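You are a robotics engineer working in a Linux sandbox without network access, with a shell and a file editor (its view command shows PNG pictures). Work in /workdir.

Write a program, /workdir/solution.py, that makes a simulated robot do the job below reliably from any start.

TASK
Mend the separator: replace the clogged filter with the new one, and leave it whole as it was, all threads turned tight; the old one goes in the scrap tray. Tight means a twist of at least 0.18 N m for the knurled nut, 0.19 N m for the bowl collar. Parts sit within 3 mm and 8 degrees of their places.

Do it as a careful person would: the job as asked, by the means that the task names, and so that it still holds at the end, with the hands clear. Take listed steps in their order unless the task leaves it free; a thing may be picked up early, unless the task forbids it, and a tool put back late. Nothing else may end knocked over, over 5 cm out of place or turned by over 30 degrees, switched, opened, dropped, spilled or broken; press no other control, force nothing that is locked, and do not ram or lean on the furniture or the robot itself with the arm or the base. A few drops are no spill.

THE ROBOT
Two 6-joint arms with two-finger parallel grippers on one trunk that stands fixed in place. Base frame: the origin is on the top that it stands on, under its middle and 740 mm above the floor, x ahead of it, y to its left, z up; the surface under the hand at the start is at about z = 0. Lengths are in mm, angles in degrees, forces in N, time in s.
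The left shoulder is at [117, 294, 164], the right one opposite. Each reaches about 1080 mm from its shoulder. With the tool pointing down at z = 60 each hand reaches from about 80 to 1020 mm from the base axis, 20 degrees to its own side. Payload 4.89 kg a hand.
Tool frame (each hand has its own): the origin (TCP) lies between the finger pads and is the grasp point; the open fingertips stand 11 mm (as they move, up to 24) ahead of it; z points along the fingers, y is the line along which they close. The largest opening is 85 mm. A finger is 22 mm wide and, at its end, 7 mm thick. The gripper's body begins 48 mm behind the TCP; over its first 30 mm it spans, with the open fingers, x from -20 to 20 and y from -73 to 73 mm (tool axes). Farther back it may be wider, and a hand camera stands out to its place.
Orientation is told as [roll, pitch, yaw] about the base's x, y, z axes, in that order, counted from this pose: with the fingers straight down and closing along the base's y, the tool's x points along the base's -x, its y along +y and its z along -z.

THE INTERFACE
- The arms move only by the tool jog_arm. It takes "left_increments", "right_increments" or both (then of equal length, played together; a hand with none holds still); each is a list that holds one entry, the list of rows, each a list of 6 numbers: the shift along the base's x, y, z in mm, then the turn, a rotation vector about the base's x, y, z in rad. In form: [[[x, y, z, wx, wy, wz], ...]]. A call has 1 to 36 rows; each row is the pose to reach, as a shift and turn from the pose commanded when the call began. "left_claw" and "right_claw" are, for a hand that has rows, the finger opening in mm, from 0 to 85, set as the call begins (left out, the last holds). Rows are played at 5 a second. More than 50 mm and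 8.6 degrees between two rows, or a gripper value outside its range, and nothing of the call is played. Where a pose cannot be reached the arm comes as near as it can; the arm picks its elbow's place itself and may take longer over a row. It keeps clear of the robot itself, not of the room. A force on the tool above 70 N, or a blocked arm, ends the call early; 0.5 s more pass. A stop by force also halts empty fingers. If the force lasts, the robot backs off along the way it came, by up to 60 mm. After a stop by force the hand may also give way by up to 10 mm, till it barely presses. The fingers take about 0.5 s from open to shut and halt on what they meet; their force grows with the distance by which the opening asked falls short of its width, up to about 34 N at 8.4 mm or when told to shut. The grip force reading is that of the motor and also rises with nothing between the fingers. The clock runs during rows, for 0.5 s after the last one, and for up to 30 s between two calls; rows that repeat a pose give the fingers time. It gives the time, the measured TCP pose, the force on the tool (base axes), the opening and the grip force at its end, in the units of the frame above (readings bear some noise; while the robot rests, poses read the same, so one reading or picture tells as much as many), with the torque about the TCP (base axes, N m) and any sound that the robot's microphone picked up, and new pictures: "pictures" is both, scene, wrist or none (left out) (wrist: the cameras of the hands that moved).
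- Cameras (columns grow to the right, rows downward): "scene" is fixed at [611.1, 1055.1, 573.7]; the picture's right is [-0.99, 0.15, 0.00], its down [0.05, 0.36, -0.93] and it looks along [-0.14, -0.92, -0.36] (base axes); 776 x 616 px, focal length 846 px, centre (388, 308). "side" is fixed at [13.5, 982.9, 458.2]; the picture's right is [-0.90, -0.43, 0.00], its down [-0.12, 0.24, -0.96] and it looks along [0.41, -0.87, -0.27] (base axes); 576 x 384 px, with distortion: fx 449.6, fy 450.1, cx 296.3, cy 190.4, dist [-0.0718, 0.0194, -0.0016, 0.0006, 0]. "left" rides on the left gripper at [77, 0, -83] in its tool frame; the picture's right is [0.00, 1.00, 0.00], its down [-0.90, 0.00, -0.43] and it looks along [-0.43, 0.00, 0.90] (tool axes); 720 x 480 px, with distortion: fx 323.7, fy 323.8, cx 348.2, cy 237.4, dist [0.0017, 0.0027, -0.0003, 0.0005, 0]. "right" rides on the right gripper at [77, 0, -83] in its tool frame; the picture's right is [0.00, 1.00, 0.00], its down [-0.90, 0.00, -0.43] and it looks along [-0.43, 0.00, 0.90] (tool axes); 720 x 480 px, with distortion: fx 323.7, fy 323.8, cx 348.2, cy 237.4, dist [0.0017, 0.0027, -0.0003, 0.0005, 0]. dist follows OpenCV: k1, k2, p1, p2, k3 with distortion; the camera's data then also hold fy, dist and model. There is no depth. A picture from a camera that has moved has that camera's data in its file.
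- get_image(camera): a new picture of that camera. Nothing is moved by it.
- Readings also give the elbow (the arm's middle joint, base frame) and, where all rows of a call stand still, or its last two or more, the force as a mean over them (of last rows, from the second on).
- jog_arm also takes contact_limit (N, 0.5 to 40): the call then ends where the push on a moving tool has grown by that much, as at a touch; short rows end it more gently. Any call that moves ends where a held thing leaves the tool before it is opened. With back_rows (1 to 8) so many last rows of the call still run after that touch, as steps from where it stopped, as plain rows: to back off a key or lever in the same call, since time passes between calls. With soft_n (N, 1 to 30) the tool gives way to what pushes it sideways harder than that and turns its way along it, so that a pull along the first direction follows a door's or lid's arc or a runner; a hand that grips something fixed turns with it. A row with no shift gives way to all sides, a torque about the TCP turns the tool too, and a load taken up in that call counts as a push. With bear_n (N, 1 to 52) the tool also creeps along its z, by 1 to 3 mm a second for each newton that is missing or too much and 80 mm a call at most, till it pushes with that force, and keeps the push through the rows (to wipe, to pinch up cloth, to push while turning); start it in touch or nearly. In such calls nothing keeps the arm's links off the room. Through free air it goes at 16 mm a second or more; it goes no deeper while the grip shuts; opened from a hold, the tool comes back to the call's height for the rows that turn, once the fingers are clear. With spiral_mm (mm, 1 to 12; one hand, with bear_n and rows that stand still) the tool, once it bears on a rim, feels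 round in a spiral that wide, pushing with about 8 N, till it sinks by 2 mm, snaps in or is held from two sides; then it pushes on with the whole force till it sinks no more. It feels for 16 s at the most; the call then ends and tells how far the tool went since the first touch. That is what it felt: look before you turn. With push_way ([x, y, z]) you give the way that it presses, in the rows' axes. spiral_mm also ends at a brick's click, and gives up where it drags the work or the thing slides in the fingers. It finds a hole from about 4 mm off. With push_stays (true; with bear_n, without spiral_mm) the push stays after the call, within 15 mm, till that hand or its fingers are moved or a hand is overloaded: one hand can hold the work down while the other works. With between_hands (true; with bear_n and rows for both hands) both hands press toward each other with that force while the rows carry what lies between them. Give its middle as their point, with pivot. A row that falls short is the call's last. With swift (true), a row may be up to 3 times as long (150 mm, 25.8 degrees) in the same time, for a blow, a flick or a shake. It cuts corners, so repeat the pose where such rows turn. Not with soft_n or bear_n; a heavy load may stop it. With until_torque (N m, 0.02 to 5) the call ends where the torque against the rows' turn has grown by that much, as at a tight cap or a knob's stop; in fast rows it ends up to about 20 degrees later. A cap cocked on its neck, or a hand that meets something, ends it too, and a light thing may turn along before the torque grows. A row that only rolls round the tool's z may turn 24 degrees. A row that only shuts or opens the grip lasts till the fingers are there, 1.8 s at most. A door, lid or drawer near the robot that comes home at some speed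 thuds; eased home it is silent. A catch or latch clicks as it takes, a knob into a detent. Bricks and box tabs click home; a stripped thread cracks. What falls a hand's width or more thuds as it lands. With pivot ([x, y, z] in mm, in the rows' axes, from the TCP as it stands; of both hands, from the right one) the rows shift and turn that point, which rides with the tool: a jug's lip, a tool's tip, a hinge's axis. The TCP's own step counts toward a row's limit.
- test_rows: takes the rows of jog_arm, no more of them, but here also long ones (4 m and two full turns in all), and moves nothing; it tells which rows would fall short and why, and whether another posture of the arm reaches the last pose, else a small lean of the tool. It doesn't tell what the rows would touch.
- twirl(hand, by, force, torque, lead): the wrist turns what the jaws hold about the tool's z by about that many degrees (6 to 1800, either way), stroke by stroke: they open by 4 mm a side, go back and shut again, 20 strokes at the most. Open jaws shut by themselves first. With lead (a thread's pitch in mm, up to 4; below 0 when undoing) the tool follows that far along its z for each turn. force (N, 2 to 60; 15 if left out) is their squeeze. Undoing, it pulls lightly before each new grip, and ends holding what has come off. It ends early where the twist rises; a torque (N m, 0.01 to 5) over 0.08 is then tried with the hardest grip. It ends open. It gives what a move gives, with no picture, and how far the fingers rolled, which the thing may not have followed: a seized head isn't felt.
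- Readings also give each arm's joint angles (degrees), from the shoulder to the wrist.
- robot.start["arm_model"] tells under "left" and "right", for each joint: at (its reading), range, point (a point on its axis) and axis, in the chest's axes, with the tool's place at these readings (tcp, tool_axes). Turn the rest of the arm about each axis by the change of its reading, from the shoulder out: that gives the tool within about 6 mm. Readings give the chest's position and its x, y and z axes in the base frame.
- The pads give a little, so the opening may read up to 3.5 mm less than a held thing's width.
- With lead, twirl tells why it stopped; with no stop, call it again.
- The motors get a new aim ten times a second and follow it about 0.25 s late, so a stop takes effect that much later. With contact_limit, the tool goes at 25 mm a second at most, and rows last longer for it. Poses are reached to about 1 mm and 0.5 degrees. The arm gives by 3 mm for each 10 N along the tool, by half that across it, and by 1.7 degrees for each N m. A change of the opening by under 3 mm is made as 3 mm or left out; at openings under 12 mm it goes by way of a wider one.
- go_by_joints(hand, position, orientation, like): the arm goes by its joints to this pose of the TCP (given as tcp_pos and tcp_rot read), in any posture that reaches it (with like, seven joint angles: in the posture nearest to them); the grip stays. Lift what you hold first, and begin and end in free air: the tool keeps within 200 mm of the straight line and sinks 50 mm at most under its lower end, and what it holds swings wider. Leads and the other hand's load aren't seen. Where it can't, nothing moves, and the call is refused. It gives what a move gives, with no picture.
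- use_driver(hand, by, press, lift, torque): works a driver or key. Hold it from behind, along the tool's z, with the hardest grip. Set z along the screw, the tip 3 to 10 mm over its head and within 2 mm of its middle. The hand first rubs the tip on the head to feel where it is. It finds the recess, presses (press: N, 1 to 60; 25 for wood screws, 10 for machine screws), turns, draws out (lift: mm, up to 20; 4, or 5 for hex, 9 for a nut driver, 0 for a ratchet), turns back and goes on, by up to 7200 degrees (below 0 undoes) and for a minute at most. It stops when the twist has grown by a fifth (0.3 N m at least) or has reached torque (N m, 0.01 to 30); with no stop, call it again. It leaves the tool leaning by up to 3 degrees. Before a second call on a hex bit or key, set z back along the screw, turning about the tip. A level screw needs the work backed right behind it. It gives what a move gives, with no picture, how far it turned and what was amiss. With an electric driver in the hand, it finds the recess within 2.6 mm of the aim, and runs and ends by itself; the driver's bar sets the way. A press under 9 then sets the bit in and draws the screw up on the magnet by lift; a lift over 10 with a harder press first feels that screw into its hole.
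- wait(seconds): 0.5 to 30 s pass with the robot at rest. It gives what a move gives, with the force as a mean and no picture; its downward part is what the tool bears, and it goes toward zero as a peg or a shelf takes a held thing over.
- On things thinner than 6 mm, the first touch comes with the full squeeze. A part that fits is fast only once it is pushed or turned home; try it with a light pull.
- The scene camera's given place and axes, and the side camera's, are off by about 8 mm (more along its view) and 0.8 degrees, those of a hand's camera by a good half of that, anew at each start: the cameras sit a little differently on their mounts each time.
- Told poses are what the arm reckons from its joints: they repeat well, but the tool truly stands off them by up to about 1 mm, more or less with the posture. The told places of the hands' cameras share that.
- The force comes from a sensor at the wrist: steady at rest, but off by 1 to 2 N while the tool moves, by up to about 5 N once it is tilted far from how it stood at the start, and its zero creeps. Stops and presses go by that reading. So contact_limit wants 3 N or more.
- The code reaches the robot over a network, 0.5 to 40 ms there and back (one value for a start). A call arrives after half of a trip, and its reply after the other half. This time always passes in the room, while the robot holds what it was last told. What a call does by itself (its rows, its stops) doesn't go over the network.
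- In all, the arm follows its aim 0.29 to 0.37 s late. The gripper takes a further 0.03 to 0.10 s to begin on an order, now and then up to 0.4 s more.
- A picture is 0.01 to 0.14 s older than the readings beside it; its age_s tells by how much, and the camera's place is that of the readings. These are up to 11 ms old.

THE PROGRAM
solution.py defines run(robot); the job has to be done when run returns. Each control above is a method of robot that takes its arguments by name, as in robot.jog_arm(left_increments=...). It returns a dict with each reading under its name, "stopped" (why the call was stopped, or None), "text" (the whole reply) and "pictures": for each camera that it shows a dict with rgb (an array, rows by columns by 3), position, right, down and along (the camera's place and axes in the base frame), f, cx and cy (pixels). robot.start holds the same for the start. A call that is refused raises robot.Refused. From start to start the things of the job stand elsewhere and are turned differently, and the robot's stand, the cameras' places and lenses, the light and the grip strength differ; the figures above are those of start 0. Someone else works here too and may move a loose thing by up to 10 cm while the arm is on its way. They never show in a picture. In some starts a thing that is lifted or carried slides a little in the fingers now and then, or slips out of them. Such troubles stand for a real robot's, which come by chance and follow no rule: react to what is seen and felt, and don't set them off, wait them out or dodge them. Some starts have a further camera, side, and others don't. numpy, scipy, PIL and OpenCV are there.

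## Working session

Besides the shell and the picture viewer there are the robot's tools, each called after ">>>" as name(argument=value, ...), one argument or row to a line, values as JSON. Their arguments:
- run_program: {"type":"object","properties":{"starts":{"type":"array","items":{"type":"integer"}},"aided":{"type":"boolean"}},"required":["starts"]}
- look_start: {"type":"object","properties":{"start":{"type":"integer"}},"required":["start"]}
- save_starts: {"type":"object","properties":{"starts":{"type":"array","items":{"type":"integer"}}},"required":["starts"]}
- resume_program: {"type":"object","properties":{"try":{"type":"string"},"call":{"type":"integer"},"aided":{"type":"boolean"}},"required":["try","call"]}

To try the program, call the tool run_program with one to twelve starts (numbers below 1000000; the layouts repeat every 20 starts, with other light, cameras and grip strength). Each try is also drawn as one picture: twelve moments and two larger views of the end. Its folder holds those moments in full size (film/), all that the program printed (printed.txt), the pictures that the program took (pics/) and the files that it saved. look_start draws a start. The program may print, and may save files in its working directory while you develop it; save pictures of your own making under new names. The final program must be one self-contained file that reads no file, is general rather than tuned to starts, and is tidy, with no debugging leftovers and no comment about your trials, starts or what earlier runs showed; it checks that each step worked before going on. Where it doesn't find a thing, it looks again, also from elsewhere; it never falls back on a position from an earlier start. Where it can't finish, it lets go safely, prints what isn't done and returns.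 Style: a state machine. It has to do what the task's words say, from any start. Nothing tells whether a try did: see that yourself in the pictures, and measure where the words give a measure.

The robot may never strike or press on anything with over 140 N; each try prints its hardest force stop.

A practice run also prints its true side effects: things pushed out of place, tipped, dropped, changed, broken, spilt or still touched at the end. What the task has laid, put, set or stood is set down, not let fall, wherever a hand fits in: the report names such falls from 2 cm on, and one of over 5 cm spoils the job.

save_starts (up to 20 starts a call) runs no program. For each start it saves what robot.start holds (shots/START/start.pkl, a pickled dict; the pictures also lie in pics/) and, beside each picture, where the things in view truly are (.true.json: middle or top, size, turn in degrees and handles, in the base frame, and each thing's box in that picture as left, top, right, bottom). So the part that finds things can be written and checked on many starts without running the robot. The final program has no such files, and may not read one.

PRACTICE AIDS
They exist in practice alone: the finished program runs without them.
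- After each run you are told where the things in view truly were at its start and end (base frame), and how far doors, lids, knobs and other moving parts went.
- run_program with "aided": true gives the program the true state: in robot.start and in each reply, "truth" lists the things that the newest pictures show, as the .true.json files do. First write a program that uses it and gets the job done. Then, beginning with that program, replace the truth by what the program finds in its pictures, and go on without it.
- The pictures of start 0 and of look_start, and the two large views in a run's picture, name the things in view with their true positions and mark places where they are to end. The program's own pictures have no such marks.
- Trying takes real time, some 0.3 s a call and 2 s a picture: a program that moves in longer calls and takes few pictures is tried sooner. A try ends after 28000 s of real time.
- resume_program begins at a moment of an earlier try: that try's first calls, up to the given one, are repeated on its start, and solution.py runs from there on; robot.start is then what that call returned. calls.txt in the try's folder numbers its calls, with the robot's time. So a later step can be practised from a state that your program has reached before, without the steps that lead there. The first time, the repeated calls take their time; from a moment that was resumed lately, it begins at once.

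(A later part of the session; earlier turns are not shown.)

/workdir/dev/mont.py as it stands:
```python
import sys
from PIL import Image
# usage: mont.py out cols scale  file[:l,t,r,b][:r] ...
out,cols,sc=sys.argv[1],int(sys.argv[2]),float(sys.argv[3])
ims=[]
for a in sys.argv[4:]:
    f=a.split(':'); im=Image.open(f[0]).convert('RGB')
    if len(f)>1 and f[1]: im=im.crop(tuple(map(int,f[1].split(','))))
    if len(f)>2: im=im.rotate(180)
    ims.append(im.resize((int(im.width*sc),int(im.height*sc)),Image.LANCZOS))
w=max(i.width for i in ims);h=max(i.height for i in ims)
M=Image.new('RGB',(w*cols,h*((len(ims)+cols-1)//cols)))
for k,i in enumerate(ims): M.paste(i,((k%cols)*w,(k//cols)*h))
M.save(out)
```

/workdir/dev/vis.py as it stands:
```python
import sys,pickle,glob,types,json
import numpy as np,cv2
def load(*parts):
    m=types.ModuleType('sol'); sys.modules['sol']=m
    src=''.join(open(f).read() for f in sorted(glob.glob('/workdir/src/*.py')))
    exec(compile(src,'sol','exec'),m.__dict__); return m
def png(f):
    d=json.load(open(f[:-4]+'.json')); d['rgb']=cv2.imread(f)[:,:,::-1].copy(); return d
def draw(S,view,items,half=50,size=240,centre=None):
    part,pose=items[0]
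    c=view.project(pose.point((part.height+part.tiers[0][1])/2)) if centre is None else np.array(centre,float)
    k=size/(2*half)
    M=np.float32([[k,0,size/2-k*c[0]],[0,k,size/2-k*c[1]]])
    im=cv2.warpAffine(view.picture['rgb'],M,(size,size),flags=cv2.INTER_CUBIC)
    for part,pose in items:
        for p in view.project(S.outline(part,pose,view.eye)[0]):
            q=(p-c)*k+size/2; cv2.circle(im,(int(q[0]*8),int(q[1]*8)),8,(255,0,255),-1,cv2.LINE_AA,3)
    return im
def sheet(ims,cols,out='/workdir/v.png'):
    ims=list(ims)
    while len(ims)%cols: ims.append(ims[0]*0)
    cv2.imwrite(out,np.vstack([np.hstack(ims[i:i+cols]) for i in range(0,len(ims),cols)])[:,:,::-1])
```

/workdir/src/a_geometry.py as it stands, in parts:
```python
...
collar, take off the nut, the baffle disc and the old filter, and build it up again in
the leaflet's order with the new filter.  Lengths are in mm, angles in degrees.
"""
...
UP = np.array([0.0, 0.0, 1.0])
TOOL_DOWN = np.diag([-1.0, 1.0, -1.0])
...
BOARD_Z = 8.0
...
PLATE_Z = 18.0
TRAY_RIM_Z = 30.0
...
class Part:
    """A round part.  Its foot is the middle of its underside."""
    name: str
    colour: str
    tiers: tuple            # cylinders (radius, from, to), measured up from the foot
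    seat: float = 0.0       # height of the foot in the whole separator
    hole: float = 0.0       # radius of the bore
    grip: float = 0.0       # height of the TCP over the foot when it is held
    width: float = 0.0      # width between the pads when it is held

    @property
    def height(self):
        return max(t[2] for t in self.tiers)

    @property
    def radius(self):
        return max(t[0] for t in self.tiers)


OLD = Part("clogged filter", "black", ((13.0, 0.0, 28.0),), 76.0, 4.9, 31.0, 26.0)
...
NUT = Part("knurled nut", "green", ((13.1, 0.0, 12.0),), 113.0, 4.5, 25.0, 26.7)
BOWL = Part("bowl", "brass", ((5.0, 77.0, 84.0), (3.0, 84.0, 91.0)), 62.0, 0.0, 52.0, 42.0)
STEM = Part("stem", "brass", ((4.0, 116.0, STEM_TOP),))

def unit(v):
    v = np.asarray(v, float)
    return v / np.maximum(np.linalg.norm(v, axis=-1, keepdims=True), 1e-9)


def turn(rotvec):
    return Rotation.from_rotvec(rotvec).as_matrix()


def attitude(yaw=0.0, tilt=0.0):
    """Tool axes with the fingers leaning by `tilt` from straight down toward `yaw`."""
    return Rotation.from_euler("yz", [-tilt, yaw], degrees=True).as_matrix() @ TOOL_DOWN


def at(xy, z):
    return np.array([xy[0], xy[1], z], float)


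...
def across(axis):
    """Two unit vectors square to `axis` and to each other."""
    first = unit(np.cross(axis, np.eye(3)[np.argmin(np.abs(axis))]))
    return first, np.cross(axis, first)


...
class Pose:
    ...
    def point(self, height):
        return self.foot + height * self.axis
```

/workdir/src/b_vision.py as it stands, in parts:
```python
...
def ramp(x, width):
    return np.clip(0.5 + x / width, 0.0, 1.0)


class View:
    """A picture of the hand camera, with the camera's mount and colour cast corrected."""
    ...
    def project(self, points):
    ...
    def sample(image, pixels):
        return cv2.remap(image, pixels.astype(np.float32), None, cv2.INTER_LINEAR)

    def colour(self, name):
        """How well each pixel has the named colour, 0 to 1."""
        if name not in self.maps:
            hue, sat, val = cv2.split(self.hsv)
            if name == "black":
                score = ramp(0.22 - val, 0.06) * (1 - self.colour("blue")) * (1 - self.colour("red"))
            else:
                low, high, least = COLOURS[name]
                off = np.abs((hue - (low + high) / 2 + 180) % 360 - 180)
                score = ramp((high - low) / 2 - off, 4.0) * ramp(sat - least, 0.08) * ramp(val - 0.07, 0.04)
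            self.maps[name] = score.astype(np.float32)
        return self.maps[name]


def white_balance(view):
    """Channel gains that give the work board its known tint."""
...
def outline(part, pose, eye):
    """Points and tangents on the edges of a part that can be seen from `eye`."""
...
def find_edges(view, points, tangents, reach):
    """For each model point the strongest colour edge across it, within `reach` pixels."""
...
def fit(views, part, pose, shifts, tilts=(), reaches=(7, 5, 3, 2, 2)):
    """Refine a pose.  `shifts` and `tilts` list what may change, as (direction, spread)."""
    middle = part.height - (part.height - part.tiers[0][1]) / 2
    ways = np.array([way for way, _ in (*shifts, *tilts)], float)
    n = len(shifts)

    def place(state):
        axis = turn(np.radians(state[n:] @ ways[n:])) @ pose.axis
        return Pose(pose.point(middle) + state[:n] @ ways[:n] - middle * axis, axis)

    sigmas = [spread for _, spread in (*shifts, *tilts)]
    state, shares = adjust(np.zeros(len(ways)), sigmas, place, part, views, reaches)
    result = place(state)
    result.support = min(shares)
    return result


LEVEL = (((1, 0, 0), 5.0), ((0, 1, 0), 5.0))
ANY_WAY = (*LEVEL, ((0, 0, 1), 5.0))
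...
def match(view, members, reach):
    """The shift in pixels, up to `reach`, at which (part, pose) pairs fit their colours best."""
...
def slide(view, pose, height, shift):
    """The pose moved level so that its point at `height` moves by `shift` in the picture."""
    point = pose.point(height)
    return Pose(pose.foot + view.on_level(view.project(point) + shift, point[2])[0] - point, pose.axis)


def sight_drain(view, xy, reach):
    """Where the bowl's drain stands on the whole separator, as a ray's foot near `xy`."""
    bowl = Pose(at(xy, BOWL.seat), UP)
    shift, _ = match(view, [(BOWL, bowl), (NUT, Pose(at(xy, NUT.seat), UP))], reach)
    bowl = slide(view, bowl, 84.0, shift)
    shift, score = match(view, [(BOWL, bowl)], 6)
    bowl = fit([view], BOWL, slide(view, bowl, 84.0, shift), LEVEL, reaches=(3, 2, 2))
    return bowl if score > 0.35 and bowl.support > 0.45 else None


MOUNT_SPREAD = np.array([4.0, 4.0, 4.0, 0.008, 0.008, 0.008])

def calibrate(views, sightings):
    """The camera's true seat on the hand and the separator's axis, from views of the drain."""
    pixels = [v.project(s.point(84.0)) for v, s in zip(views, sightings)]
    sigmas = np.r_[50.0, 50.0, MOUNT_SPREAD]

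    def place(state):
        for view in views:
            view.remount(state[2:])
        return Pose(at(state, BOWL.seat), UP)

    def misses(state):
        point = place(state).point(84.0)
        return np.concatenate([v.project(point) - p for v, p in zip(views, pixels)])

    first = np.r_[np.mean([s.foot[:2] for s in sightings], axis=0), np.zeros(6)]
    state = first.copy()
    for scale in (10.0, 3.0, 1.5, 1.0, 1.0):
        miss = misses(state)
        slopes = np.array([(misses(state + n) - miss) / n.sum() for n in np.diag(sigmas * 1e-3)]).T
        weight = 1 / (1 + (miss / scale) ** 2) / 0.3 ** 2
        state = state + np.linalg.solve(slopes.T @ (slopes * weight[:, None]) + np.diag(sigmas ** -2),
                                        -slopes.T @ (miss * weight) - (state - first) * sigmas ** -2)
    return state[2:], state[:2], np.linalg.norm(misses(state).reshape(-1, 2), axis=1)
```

View /workdir/v2.png

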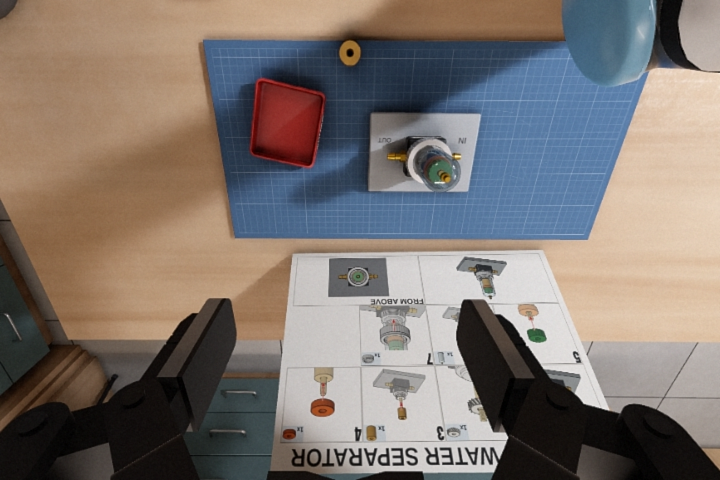

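View /workdir/v.png

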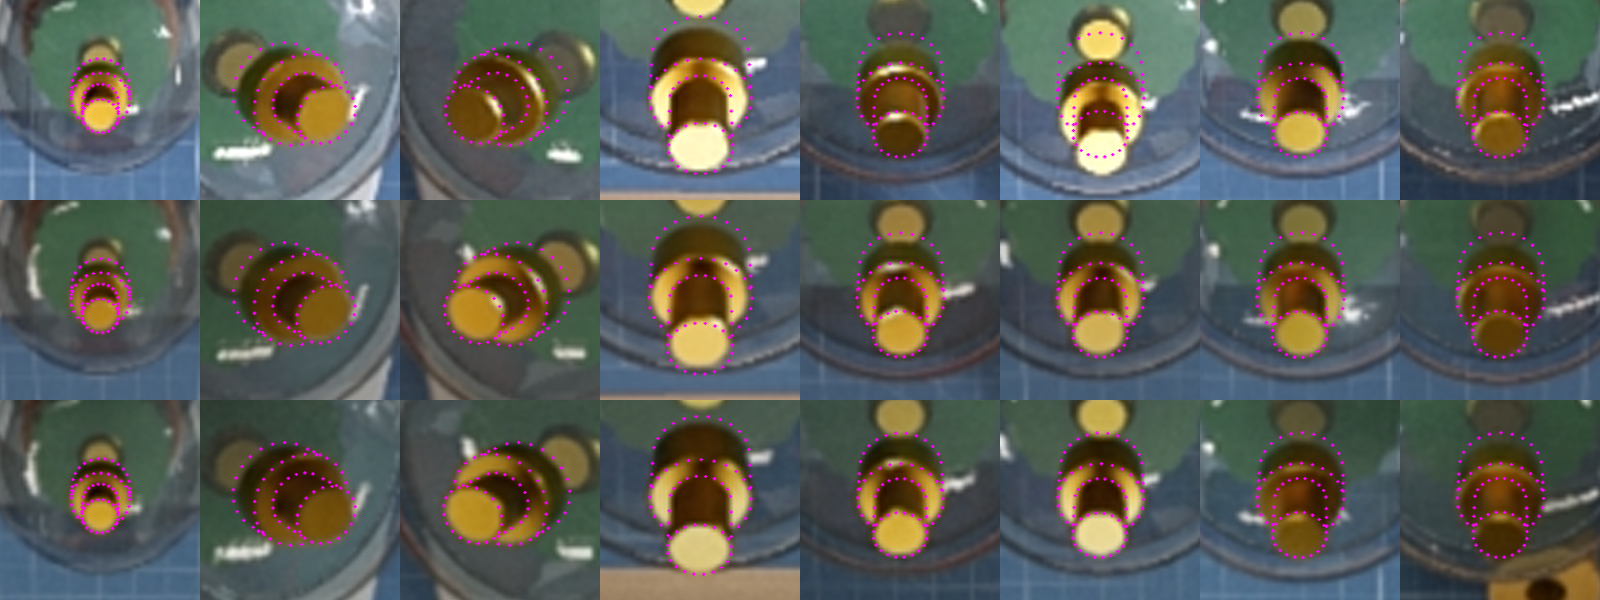

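```bash
cd /workdir/dev && cat > t_dims.py <<'EOF'
from vis import *
S=load(); np.set_printoptions(precision=2,suppress=True,linewidth=170)
sets=[]
for s in [0,3,7,10,11,14]:
    D=pickle.load(open(f'/workdir/data/cal{s}.pkl','rb'))
    g=S.white_balance(S.View(D[0]['pic']))
    T={t['name']:t for d in D for t in d['truth']}; c=np.array(T['bowl collar']['centre'][:2])
    V=[S.View(d['pic'],None,g) for d in D if d['tag']=='d']
    Z=[S.sight_drain(v,c+[3,-4],30) for v in V]
    ok=[i for i,z in enumerate(Z) if z]
    m,xy,res=S.calibrate([V[i] for i in ok],[Z[i] for i in ok])
    sets.append((V,xy))
def score(q):
    P=S.Part('b','brass',((q[0],q[1],q[2]),(q[3],q[2],q[4])),62.)
    tot=[]
    for V,xy in sets:
        for v in V[1:]:
            pose=S.fit([v],P,S.Pose(S.at(xy,62),S.UP),S.LEVEL,reaches=(2,2))
            p,t=S.outline(P,pose,v.eye); px,n,w=S.find_edges(v,p,t,2)
            d=((px-v.project(p))*n).sum(1)
            tot.append(np.mean(np.minimum(2*w,1)*np.exp(-0.5*(d/0.5)**2)))
    return np.mean(tot)
q=np.array([5,79,84,3,91.]); best=score(q); print(best)
for it in range(2):
  for i,st in enumerate([0.1,0.5,0.5,0.1,0.5]):
    for sg in (1,-1):
        while True:
            q2=q.copy(); q2[i]+=sg*st; sc=score(q2)
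            if sc>best: q,best=q2,sc
            else: break
    print(q,best)
EOF
time python3 t_dims.py
```

```text
0.6489664457118026
[ 4.9 79.  84.   3.  91. ] 0.6553277969458106
[ 4.9 78.5 84.   3.  91. ] 0.6579073711758714
[ 4.9 78.5 84.   3.  91. ] 0.6579073711758714
[ 4.9 78.5 84.   2.9 91. ] 0.695395806635286
[ 4.9 78.5 84.   2.9 91. ] 0.695395806635286
[ 4.9 78.5 84.   2.9 91. ] 0.695395806635286
[ 4.9 78.5 84.   2.9 91. ] 0.695395806635286
[ 4.9 78.5 84.   2.9 91. ] 0.695395806635286
[ 4.9 78.5 84.   2.9 91. ] 0.695395806635286
[ 4.9 78.5 84.   2.9 91. ] 0.695395806635286
real	0m4.808s
user	0m4.333s
sys	0m0.838s
```

```bash
cd /workdir && ls runs && ls runs/012_start0 && tail -5 runs/012_start0/calls.txt | cut -c1-300; grep -h -m3 "mean" runs/*/printed.txt | head -5 | cut -c1-300; python3 dev/mont.py v.png 3 0.72 runs/007_start0/pics/184_right.png runs/007_start0/pics/188_right.png runs/009_start0/pics/214_right.png runs/009_start0/pics/257_right.png runs/009_start0/pics/259_right.png runs/009_start0/pics/262_right.png; ls runs/009_start0/pics/*.png | xargs -n1 basename | tr '\n' ' '
```

```text
002_start0
003_start0
004_start0
005_start0
006_start0
007_start0
008_start0
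009_start0
010_start0
011_start0
012_start0
013_start0
014_start0
014_start10
014_start11
014_start14
014_start3
014_start7
calls.txt
film
film.png
pics
printed.txt
solution.py
365 672.5 s get_image
366 676.4 s jog_arm
367 677.9 s jog_arm
368 681.7 s jog_arm
369 681.7 s get_image
left_mean force: [-0.04, -0.09, 0.1]
right_mean force: [1.0, 1.84, 0.86]
211_scene.png 214_right.png 218_right.png 219_scene.png 222_right.png 223_scene.png 225_right.png 228_right.png 230_right.png 234_right.png 235_scene.png 238_right.png 239_scene.png 241_right.png 244_right.png 246_right.png 247_scene.png 251_right.png 252_scene.png 255_right.png 257_right.png 259_right.png 262_right.png 
```

View /workdir/v.png

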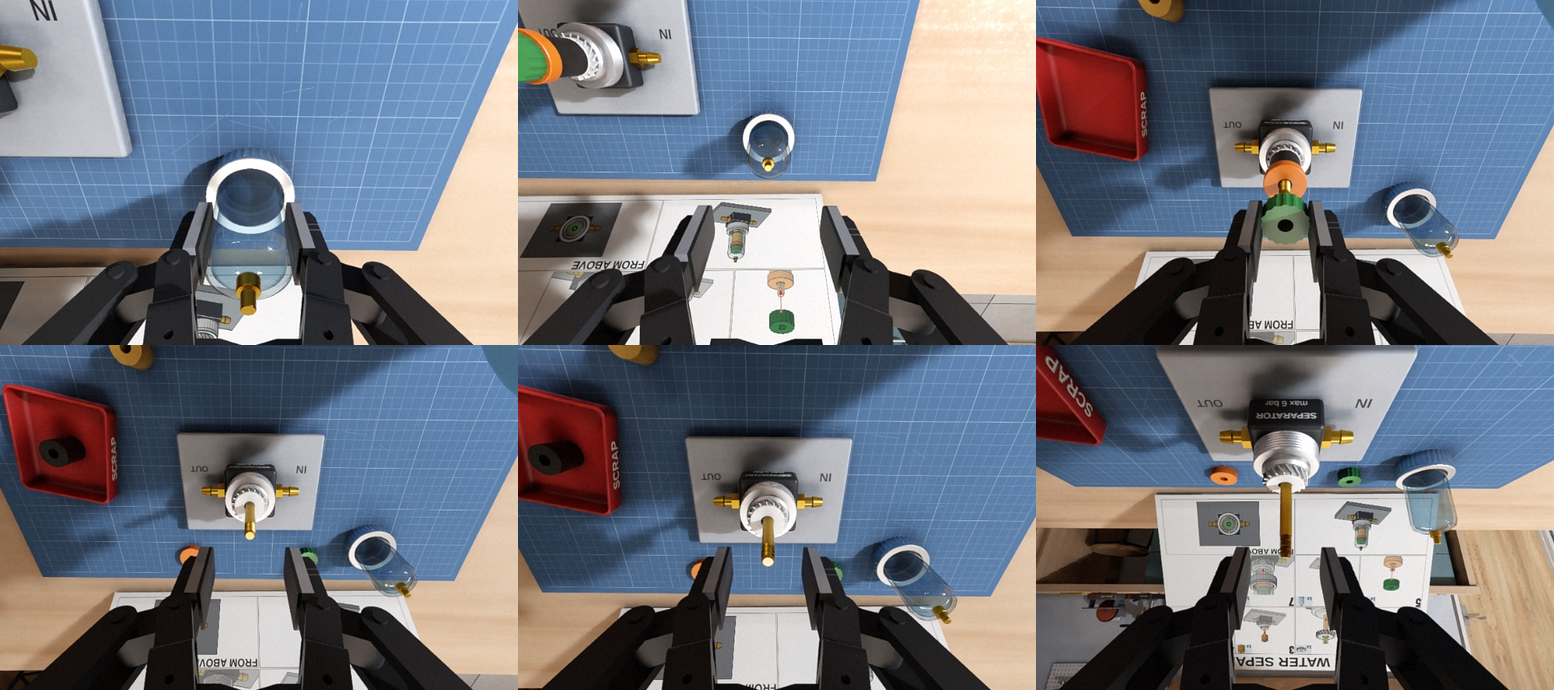

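```bash
cd /workdir && python3 - <<'EOF'
import re
a=open('src/a_geometry.py').read()
a=a.replace('((5.0, 77.0, 84.0), (3.0, 84.0, 91.0)), 62.0, 0.0, 52.0, 42.0)','((4.9, 78.5, 84.0), (2.9, 84.0, 91.0)), 62.0, 0.0, 56.0, 42.0)')
a=a.replace('''def attitude(yaw=0.0, tilt=0.0):
    """Tool axes with the fingers leaning by `tilt` from straight down toward `yaw`."""
    return Rotation.from_euler("yz", [-tilt, yaw], degrees=True).as_matrix() @ TOOL_DOWN
''','''def tool_axes(angles):
    """The tool's axes, as columns, for [roll, pitch, yaw]."""
    return Rotation.from_euler("xyz", angles, degrees=True).as_matrix() @ TOOL_DOWN


def upright(xy, z, yaw=0.0):
    """A tool pose with the fingers straight down."""
    return np.array([xy[0], xy[1], z, 0.0, 0.0, yaw])


def heading(yaw):
    return np.array([np.cos(np.radians(yaw)), np.sin(np.radians(yaw))])
''')
a=a.replace('''    @property
    def radius(self):
        return max(t[0] for t in self.tiers)
''','''    @property
    def radius(self):
        return max(t[0] for t in self.tiers)

    @property
    def middle(self):
        """Height of the middle of what the camera sees of it."""
        return (self.tiers[0][1] + self.height) / 2
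''')
a=a.replace('''STEM = Part(''','''COLLAR = Part("bowl collar", "white", ((28.0, 0.0, 19.0),), 52.0, 22.0)
STEM = Part(''')
open('src/a_geometry.py','w').write(a)
b=open('src/b_vision.py').read()
b=b.replace('''    middle = part.height - (part.height - part.tiers[0][1]) / 2
''','').replace('Pose(pose.point(middle) + state[:n] @ ways[:n] - middle * axis, axis)','Pose(pose.point(part.middle) + state[:n] @ ways[:n] - part.middle * axis, axis)')
b=b.replace('''ramp(val - 0.07, 0.04)
''','''ramp(val - 0.07, 0.04)
                if name == "brass":
                    score = np.maximum(score, ramp(val - 0.92, 0.04) * ramp(sat - 0.1, 0.06) * (off < 25))
''')
i=b.index('def sight_drain'); j=b.index('MOUNT_SPREAD =')
b=b[:i]+'''def sight(view, part, pose, reach, beside=()):
    """A part within `reach` pixels of a pose, at that pose's height and lean, or None.
    `beside` lists (part, pose) pairs that stand with it."""
    pose = slide(view, pose, part.middle, match(view, [(part, pose), *beside], reach)[0])
    if beside:
        pose = slide(view, pose, part.middle, match(view, [(part, pose)], 6)[0])
    tries = [fit([view], part, slide(view, pose, part.middle, start), LEVEL, reaches=(3, 2, 2))
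             for start in ((0, 0), (0, 4), (0, -4), (4, 0), (-4, 0))]
    best = max(tries, key=lambda p: p.support + 0.5 * likeness(view, part, p))
    return best if best.support > 0.45 and likeness(view, part, best) > 0.3 else None


def likeness(view, part, pose):
    return match(view, [(part, pose)], 0)[1]


'''+b[j:]
b=b.replace('s.point(84.0)','s.point(BOWL.middle)').replace('.point(84.0)','.point(BOWL.middle)')
open('src/b_vision.py','w').write(b)
EOF
cat > src/c_places.py <<'EOF'


# A plan of the table: a grid of points that pictures are sampled on.
CELL = 2.0
PLAN = np.dstack(np.meshgrid(np.arange(-40, 700, CELL), np.arange(-440, 560, CELL), indexing="ij"))


def plan_of(view, colour, z):
    """A colour map of the picture, laid out on the level `z`."""
    return view.sample(view.colour(colour), view.project(np.dstack([PLAN, np.full(PLAN.shape[:2], z)])))


@dataclass
class Box:
    """Something oblong on the table."""
    centre: np.ndarray
    yaw: float
    size: tuple
    top: float

    def depth(self, xy):
        """How far points lie inside its edge."""
        offset = np.asarray(xy)[..., :2] - self.centre
        return np.minimum(self.size[0] / 2 - np.abs(offset @ heading(self.yaw)),
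                          self.size[1] / 2 - np.abs(offset @ heading(self.yaw + 90)))


def find_box(inside, around, size, top, least):
    """The oblong of `size` that is fullest of the plan `inside` and ringed by `around`, or None."""
    half = int((np.hypot(*size) / 2 + 12) / CELL)
    grid = np.dstack(np.mgrid[-half:half + 1, -half:half + 1]) * CELL

    def best_at(yaw):
        depth = Box(np.zeros(2), yaw, size, top).depth(grid)
        body, ring = ramp(depth, CELL), ramp(-depth, CELL) * ramp(depth + 10, CELL)
        score = sum(cv2.filter2D(plan, -1, np.float32(kernel / kernel.sum()), borderType=cv2.BORDER_CONSTANT)
                    for plan, kernel in ((inside, body), (around, ring))) / 2
        cell = np.unravel_index(score.argmax(), score.shape)
        return float(score[cell]), yaw, cell

    _, yaw, _ = max(map(best_at, np.arange(-90.0, 90.0, 10.0)))
    _, yaw, _ = max(map(best_at, yaw + np.arange(-4.0, 5.0, 4.0)))
    score, yaw, cell = max(map(best_at, yaw + np.arange(-2.0, 2.1, 1.0)))
    return Box(PLAN[cell].copy(), yaw, size, top) if score > least else None


def find_board(view):
    blue = plan_of(view, "blue", BOARD_Z)
    return find_box(blue, 1 - blue, (280.0, 580.0), BOARD_Z, 0.72)


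def find_plate(view, board):
    blue, red = plan_of(view, "blue", PLATE_Z), plan_of(view, "red", PLATE_Z)
    return find_box(np.float32((1 - blue) * (1 - red) * (board.depth(PLAN) > 0)), blue, (110.0, 150.0), PLATE_Z, 0.75)


def find_tray(view):
    red = plan_of(view, "red", TRAY_RIM_Z - 2)
    return find_box(red, 1 - red, (100.0, 90.0), TRAY_RIM_Z, 0.75)


def patches(view, part, z, allowed):
    """Places on the level `z` with a lone patch of the part's colour and size, the best first."""
    reach = np.linalg.norm(np.mgrid[-16:17, -16:17], axis=0) * CELL
    disc, ring = reach <= 0.85 * part.radius, (reach > part.radius + 6) & (reach < part.radius + 14)
    score = cv2.filter2D(plan_of(view, part.colour, z), -1, np.float32(disc / disc.sum() - ring / ring.sum()))
    score = cv2.GaussianBlur(score, (0, 0), 1.0) * allowed
    peaks = np.argwhere((score > 0.25) & (score == cv2.dilate(score, np.ones((15, 15), np.uint8))))
    return [PLAN[i, j] for i, j in sorted(peaks, key=lambda cell: -score[tuple(cell)])]


def crossing(eyes, points):
    """The point nearest to the lines from `eyes` through `points`."""
    squares = [np.eye(3) - np.outer(*[unit(point - eye)] * 2) for eye, point in zip(eyes, points)]
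    return np.linalg.solve(sum(squares), sum(s @ eye for s, eye in zip(squares, eyes)))


def fit_freely(views, part, middle):
    """The pose of a part whose middle is near a point, however it stands, leans or lies."""
    axes = [UP] + [turn(np.radians(lean) * at(heading(way), 0)) @ UP
                   for lean, ways in ((25, range(0, 360, 60)), (90, range(0, 180, 30))) for way in ways]
    tries = [fit(views, part, Pose(middle - part.middle * axis, axis), ANY_WAY, [(w, 12.0) for w in across(axis)])
             for axis in axes]
    best = max(tries, key=lambda p: p.support + np.mean([likeness(v, part, p) for v in views]))
    if best.axis[2] < 0:
        best = Pose(best.point(part.height), -best.axis, best.support)
    return best
EOF
cat > src/d_arm.py <<'EOF'


# ------------------------------------------------------------------------------- arm

class Trouble(Exception):
    """A step cannot be finished."""


class Dropped(Exception):
    """What the hand held has left it."""


class Arm:
    """One arm.  A pose is [x, y, z, roll, pitch, yaw]; the yaw is not wrapped."""

    def __init__(self, robot, side):
        self.robot, self.side, self.reply = robot, side, robot.start
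        self.aim = self.measured(0.0)
        self.holding = False

    def read(self, name):
        return np.array(self.reply[f"{self.side}_{name}"], float)

    def measured(self, near_yaw=None):
        pose = np.r_[self.read("tcp_pos"), self.read("tcp_rot")]
        near_yaw = self.aim[5] if near_yaw is None else near_yaw
        pose[5] = near_yaw + (pose[5] - near_yaw + 180) % 360 - 180
        return pose

    @property
    def opening(self):
        return float(self.read("grip_width"))

    @property
    def force(self):
        return self.read("mean force" if f"{self.side}_mean force" in self.reply else "ft_force")

    def rows(self, poses):
        back = tool_axes(self.aim[3:]).T
        rows = [[*(p[:3] - self.aim[:3]), *Rotation.from_matrix(tool_axes(p[3:]) @ back).as_rotvec()] for p in poses]
        return {f"{self.side}_increments": [np.array(rows).tolist()]}

    def play(self, poses, claw=None, **options):
        """Go through the poses.  False if the arm was stopped on the way."""
        if claw is not None:
            options[f"{self.side}_claw"] = float(claw)
        for first in range(0, len(poses), 36):
            part = poses[first:first + 36]
            self.reply = self.robot.jog_arm(**self.rows(part), **options)
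            stopped, short = bool(self.reply["stopped"]), "out of reach" in self.reply["text"]
            self.aim = self.measured((self.aim[5] + part[-1][5]) / 2) if stopped or short else part[-1].copy()
            if self.holding and (self.opening < 5 or "left the" in (self.reply["stopped"] or "")):
                raise Dropped()
            if stopped:
                return False
            if short:
                raise Trouble(f"the {self.side} arm cannot reach a pose")
        return True

    def line(self, goals, step=40.0, angle=8.0):
        """Poses on straight lines through the goals."""
        poses, start = [], self.aim
        for goal in goals:
            change = goal - start
            count = int(np.ceil(max(np.linalg.norm(change[:3]) / step, np.abs(change[3:]).sum() / angle, 1e-3)))
            poses += [start + change * (k + 1) / count for k in range(count)] + [goal]
            start = goal
        return poses

    def move(self, *goals, step=40.0, **options):
        if not self.play(self.line(goals, step), **options):
            raise Trouble(f"the {self.side} arm was stopped: {self.reply['stopped']}")

    def feel(self, goal, limit=4.0, step=2.0):
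        """Go slowly to a pose.  True if something was touched on the way."""
        return not self.play(self.line([goal], step), contact_limit=limit)

    def rest(self, **options):
        self.play([self.aim] * 3, **options)

    def shifted(self, shift):
        return self.aim + np.r_[shift, 0.0, 0.0, 0.0]

    def set_fingers(self, opening):
        self.holding = False
        self.rest(claw=opening)

    def can_reach(self, goals):
        poses = self.line(goals, 150.0, 60.0)
        return "every row is in reach" in self.robot.test_rows(**self.rows(poses))["text"]

    def picture(self):
        """A picture at rest in free air; later moves count from where the tool truly is."""
        self.rest(pictures="wrist")
        self.aim = self.measured()
        return self.reply["pictures"][self.side]

    def twist(self, hub, readings=1):
        """The torque on the tool about the upright through `hub`, N m."""
        values = []
        for _ in range(readings):
            self.rest()
            lever = self.read("tcp_pos") - at(hub, 0)
            values.append(self.read("torque")[2] + np.cross(lever, self.force)[2] / 1000)
        return float(np.mean(values))


def hand_spheres(opening):
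    """The hand as spheres (x, y, z, radius) in tool axes."""
    half = opening / 2
    sides = [(x, half + 4, z, 4.5) for x in (-7, 7) for z in (19, 8, -4)]
    sides += [(0, half + 13, -18, 13), (0, half + 16, -40, 15), (0, 28 + 0.6 * half, -62, 20)]
    body = [(0, 0, -95, 40), (0, 0, -140, 46), (0, 0, -190, 50), (77, 0, -83, 26), (52, 0, -112, 20),
            (-44, 0, -112, 27)]
    return np.array(body + [(x, sign * y, z, r) for x, y, z, r in sides for sign in (1, -1)], float)


def clearance(pose, opening, posts):
    """The least gap between the hand and upright posts (x, y, radius, top)."""
    spheres = hand_spheres(opening)
    centres = pose[:3] + spheres[:, :3] @ tool_axes(pose[3:]).T
    beside = np.linalg.norm(centres[:, None, :2] - posts[:, :2], axis=-1) - posts[:, 2]
    above = centres[:, 2:] - posts[:, 3]
    return float((np.hypot(np.maximum(beside, 0), np.maximum(above, 0)) - spheres[:, 3:]).min())


def gripping(part, pose, yaw):
    """The tool pose that grips a part from above, along its axis."""
    x, y, z = turn([0, 0, -np.radians(yaw)]) @ pose.axis
    return np.r_[pose.point(part.grip), np.degrees([-np.arcsin(y), np.arctan2(x, z)]), yaw]


def standing(grip, foot, yaw):
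    """The tool pose that stands a part on `foot`; `grip` is the part's pose in tool axes."""
    x, y, z = TOOL_DOWN @ grip.axis
    angles = np.r_[np.degrees([np.arctan2(y, z), -np.arcsin(x)]), yaw]
    return np.r_[foot - tool_axes(angles) @ grip.foot, angles]


def backed(pose, distance):
    """A tool pose drawn back along the fingers."""
    return pose - np.r_[distance * tool_axes(pose[3:])[:, 2], 0.0, 0.0, 0.0]


def raised(pose, height):
    return pose + np.array([0.0, 0.0, height, 0.0, 0.0, 0.0])


@dataclass(frozen=True)
class Thread:
    """A threaded part and how the hand turns it."""
    name: str
    pitch: float
    travel: float           # degrees from tight to free
    z: float                # height of the grip's middle when it is tight
    ahead: float            # how far that middle lies ahead of the TCP
    tilt: float             # lean of the fingers
    width: float
    sweep: tuple            # yaws between which a stroke turns
    stride: float           # degrees a row
    needed: float           # N m that count as tight
    goal: float             # N m that it is turned to

    def pose(self, hub, yaw, undone):
        """The tool pose on the part when it is undone by that many degrees."""
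        rise = self.pitch * np.clip(undone, 0, self.travel) / 360
        return backed(np.r_[at(hub, self.z + rise), 0.0, -self.tilt, yaw], self.ahead)


COLLAR_THREAD = Thread("bowl collar", 2.0, 1120.0, 66.5, 10.0, 46.0, 57.0, (0.0, 120.0), 8.0, 0.19, 0.45)
NUT_THREAD = Thread("knurled nut", 1.25, 2140.0, NUT.seat + NUT.grip - 1, 0.0, 0.0, 26.4, (-90.0, 180.0), 18.0, 0.18, 0.29)
EOF
cat dev/vis.py | head -3; cd dev; cat > t_sur.py <<'EOF'
from vis import *
import time
S=load(); np.set_printoptions(precision=2,suppress=True,linewidth=170)
ims=[]
for s in [0,3,7,10,11,14]:
    D=pickle.load(open(f'/workdir/data/cal{s}.pkl','rb'))
    g=S.white_balance(S.View(D[0]['pic']))
    T={t['name']:t for d in D for t in d['truth']}; c=np.array(T['bowl collar']['centre'][:2])
    V=[S.View(d['pic'],None,g) for d in D if d['tag']=='d']
    Z=[S.sight(v,S.BOWL,S.Pose(S.at(c+[3,-4],62),S.UP),30,[(S.NUT,S.Pose(S.at(c+[3,-4],113),S.UP))]) for v in V]
    print(s,g,[z and round(z.support,2) for z in Z])
    ok=[i for i,z in enumerate(Z) if z]
    m,xy,res=S.calibrate([V[i] for i in ok],[Z[i] for i in ok])
    print('   ',m[:3],np.degrees(m[3:]),xy-c,res)
    v=S.View(D[0]['pic'],m,g); t=time.time()
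    b=S.find_board(v); p=S.find_plate(v,b); tr=S.find_tray(v)
    print('   board',b.centre-c,b.yaw,'plate',p.centre-c,p.yaw,'tray',tr.centre-T['scrap tray']['centre'][:2],tr.yaw,T['scrap tray']['yaw'],round(time.time()-t,2))
    al=(S.PLAN[...,0]<b.centre[0]+150)
    P=S.patches(v,S.NEW,22,al); print('   new',[q-T['new filter']['centre'][:2] for q in P])
    F=[S.View(d['pic'],m,g) for d in D if d['tag']=='f']; F=[F[0],F[-1]]
    q=[S.at(S.patches(f,S.NEW,22,np.linalg.norm(S.PLAN-P[0],axis=-1)<40)[0],22) for f in F]
    mid=S.crossing([f.eye for f in F],q); t=time.time()
    z=S.fit_freely(F,S.NEW,mid); print('   ',mid-T['new filter']['centre'],z.point(14)-T['new filter']['centre'],z.tilt,T['new filter']['tilt'],z.support,[S.likeness(f,S.NEW,z) for f in F],round(time.time()-t,2))
    ims+=[draw(S,f,[(S.NEW,z)],45,260) for f in F]
sheet(ims,6)
EOF
python3 t_sur.py
```

```text
import sys,pickle,glob,types,json
import numpy as np,cv2
def load(*parts):
0 [1.02 1.   0.98] [0.88, 0.93, 0.81, 0.96, 0.91, 0.99, 0.96, 0.83]
    [-0.1  -1.98 -4.58] [-0.28  0.25 -0.28] [1.01 0.44] [0.22 0.25 0.18 0.26 0.43 0.52 0.25 0.42]
   board [2. 1.] 0.0 plate [2. 1.] 0.0 tray [1. 1.] -12.0 168.0 1.29
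   new [array([0., 2.]), array([128.,  70.]), array([158., 142.])]
    [-0.01 -0.03 16.17] [0.51 0.92 0.37] 0.5961403648856957 0 0.8623853325843811 [0.6190779805183411, 0.6417112350463867] 0.12
3 [1.   0.98 1.  ] [0.88, 0.9, 0.9, 0.85, 0.89, 0.94, 0.9, 0.69]
    [ 1.42  0.43 -4.79] [ 0.09 -0.01  0.07] [0.89 0.11] [0.13 0.3  0.29 0.56 0.42 0.53 0.04 0.3 ]
   board [ 0. -1.] 0.0 plate [ 2. -1.] 0.0 tray [-2. -1.] -90.0 -90.0 1.18
   new [array([-2.,  0.]), array([162., 150.]), array([222., 220.])]
    [-2.94  0.91 10.05] [ 1.05  1.2  -1.31] 19.936083773062613 20 0.8783220648765564 [0.8166428804397583, 0.6593654751777649] 0.12
7 [1.01 0.96 0.99] [0.92, 0.88, 0.93, 0.93, 0.89, 0.97, 0.82, 0.77]
    [ 0.09 -3.69 -0.29] [-0.51  0.47 -0.2 ] [ 0.52 -0.5 ] [0.2  0.03 0.04 0.04 0.36 0.64 0.59 0.59]
   board [ 0. -1.] 0.0 plate [ 0. -1.] 0.0 tray [-2.  1.] -90.0 -90.0 1.17
   new [array([ 0., -1.]), array([100., -29.]), array([100.,  53.]), array([130.,  13.])]
    [-0.02 -0.94 10.91] [ 0.85 -0.28 -0.81] 0.716596678470571 0 0.8899082541465759 [0.6766916513442993, 0.7355133295059204] 0.12
10 [0.98 0.99 1.02] [0.9, 0.89, 0.88, 0.95, 0.89, 0.92, 0.91, 0.74]
    [-1.87  1.99 -1.78] [-0.3  -0.06  0.25] [0.12 0.02] [0.09 0.15 0.1  0.12 0.28 0.38 0.2  0.27]
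   board [ 0. -1.] 0.0 plate [ 0. -1.] 0.0 tray [-3.  0.] -11.0 169.0 1.19
   new [array([-3.,  0.]), array([159.,  94.]), array([219., 150.])]
    [-1.5   0.5   1.85] [ 0.21 -0.11 -0.66] 19.280519913514475 20 0.7121211886405945 [0.7684561014175415, 0.8214149475097656] 0.11
11 [0.98 1.   1.02] [0.88, 0.9, 0.9, 0.95, 0.92, 0.96, 0.96, 0.82]
    [ 3.74  4.18 -1.26] [ 0.25 -0.12 -0.51] [ 0.22 -0.15] [0.25 0.11 0.15 0.3  0.14 0.1  0.26 0.18]
   board [0. 1.] 0.0 plate [ 0. -1.] 0.0 tray [-3.  3.] -8.0 -8.0 1.16
   new [array([ 0., -3.]), array([132., 197.]), array([132., 117.]), array([192., 141.])]
    [-0.14 -0.81 11.98] [ 0.33 -0.25 -1.19] 0.3493225285746963 0 0.9722222089767456 [0.6980543732643127, 0.7260971665382385] 0.12
14 [1.02 0.96 0.98] [0.9, 0.92, 0.92, 0.83, 0.92, 0.92, 0.86, 0.77]
    [1.22 1.77 7.7 ] [ 0.12 -0.13 -0.56] [-0.06  0.04] [0.07 0.16 0.05 0.22 0.4  0.18 0.14 0.47]
   board [0. 1.] 0.0 plate [ 2. -1.] 0.0 tray [-2.  1.] -90.0 -90.0 1.2
   new [array([2., 0.]), array([92., 10.]), array([ 94., -70.]), array([152., -28.])]
    [-0.5   0.48  9.  ] [-0.01  0.1   0.25] 0.49400362606573395 0 0.9259259104728699 [0.7322416305541992, 0.5958017706871033] 0.12
```

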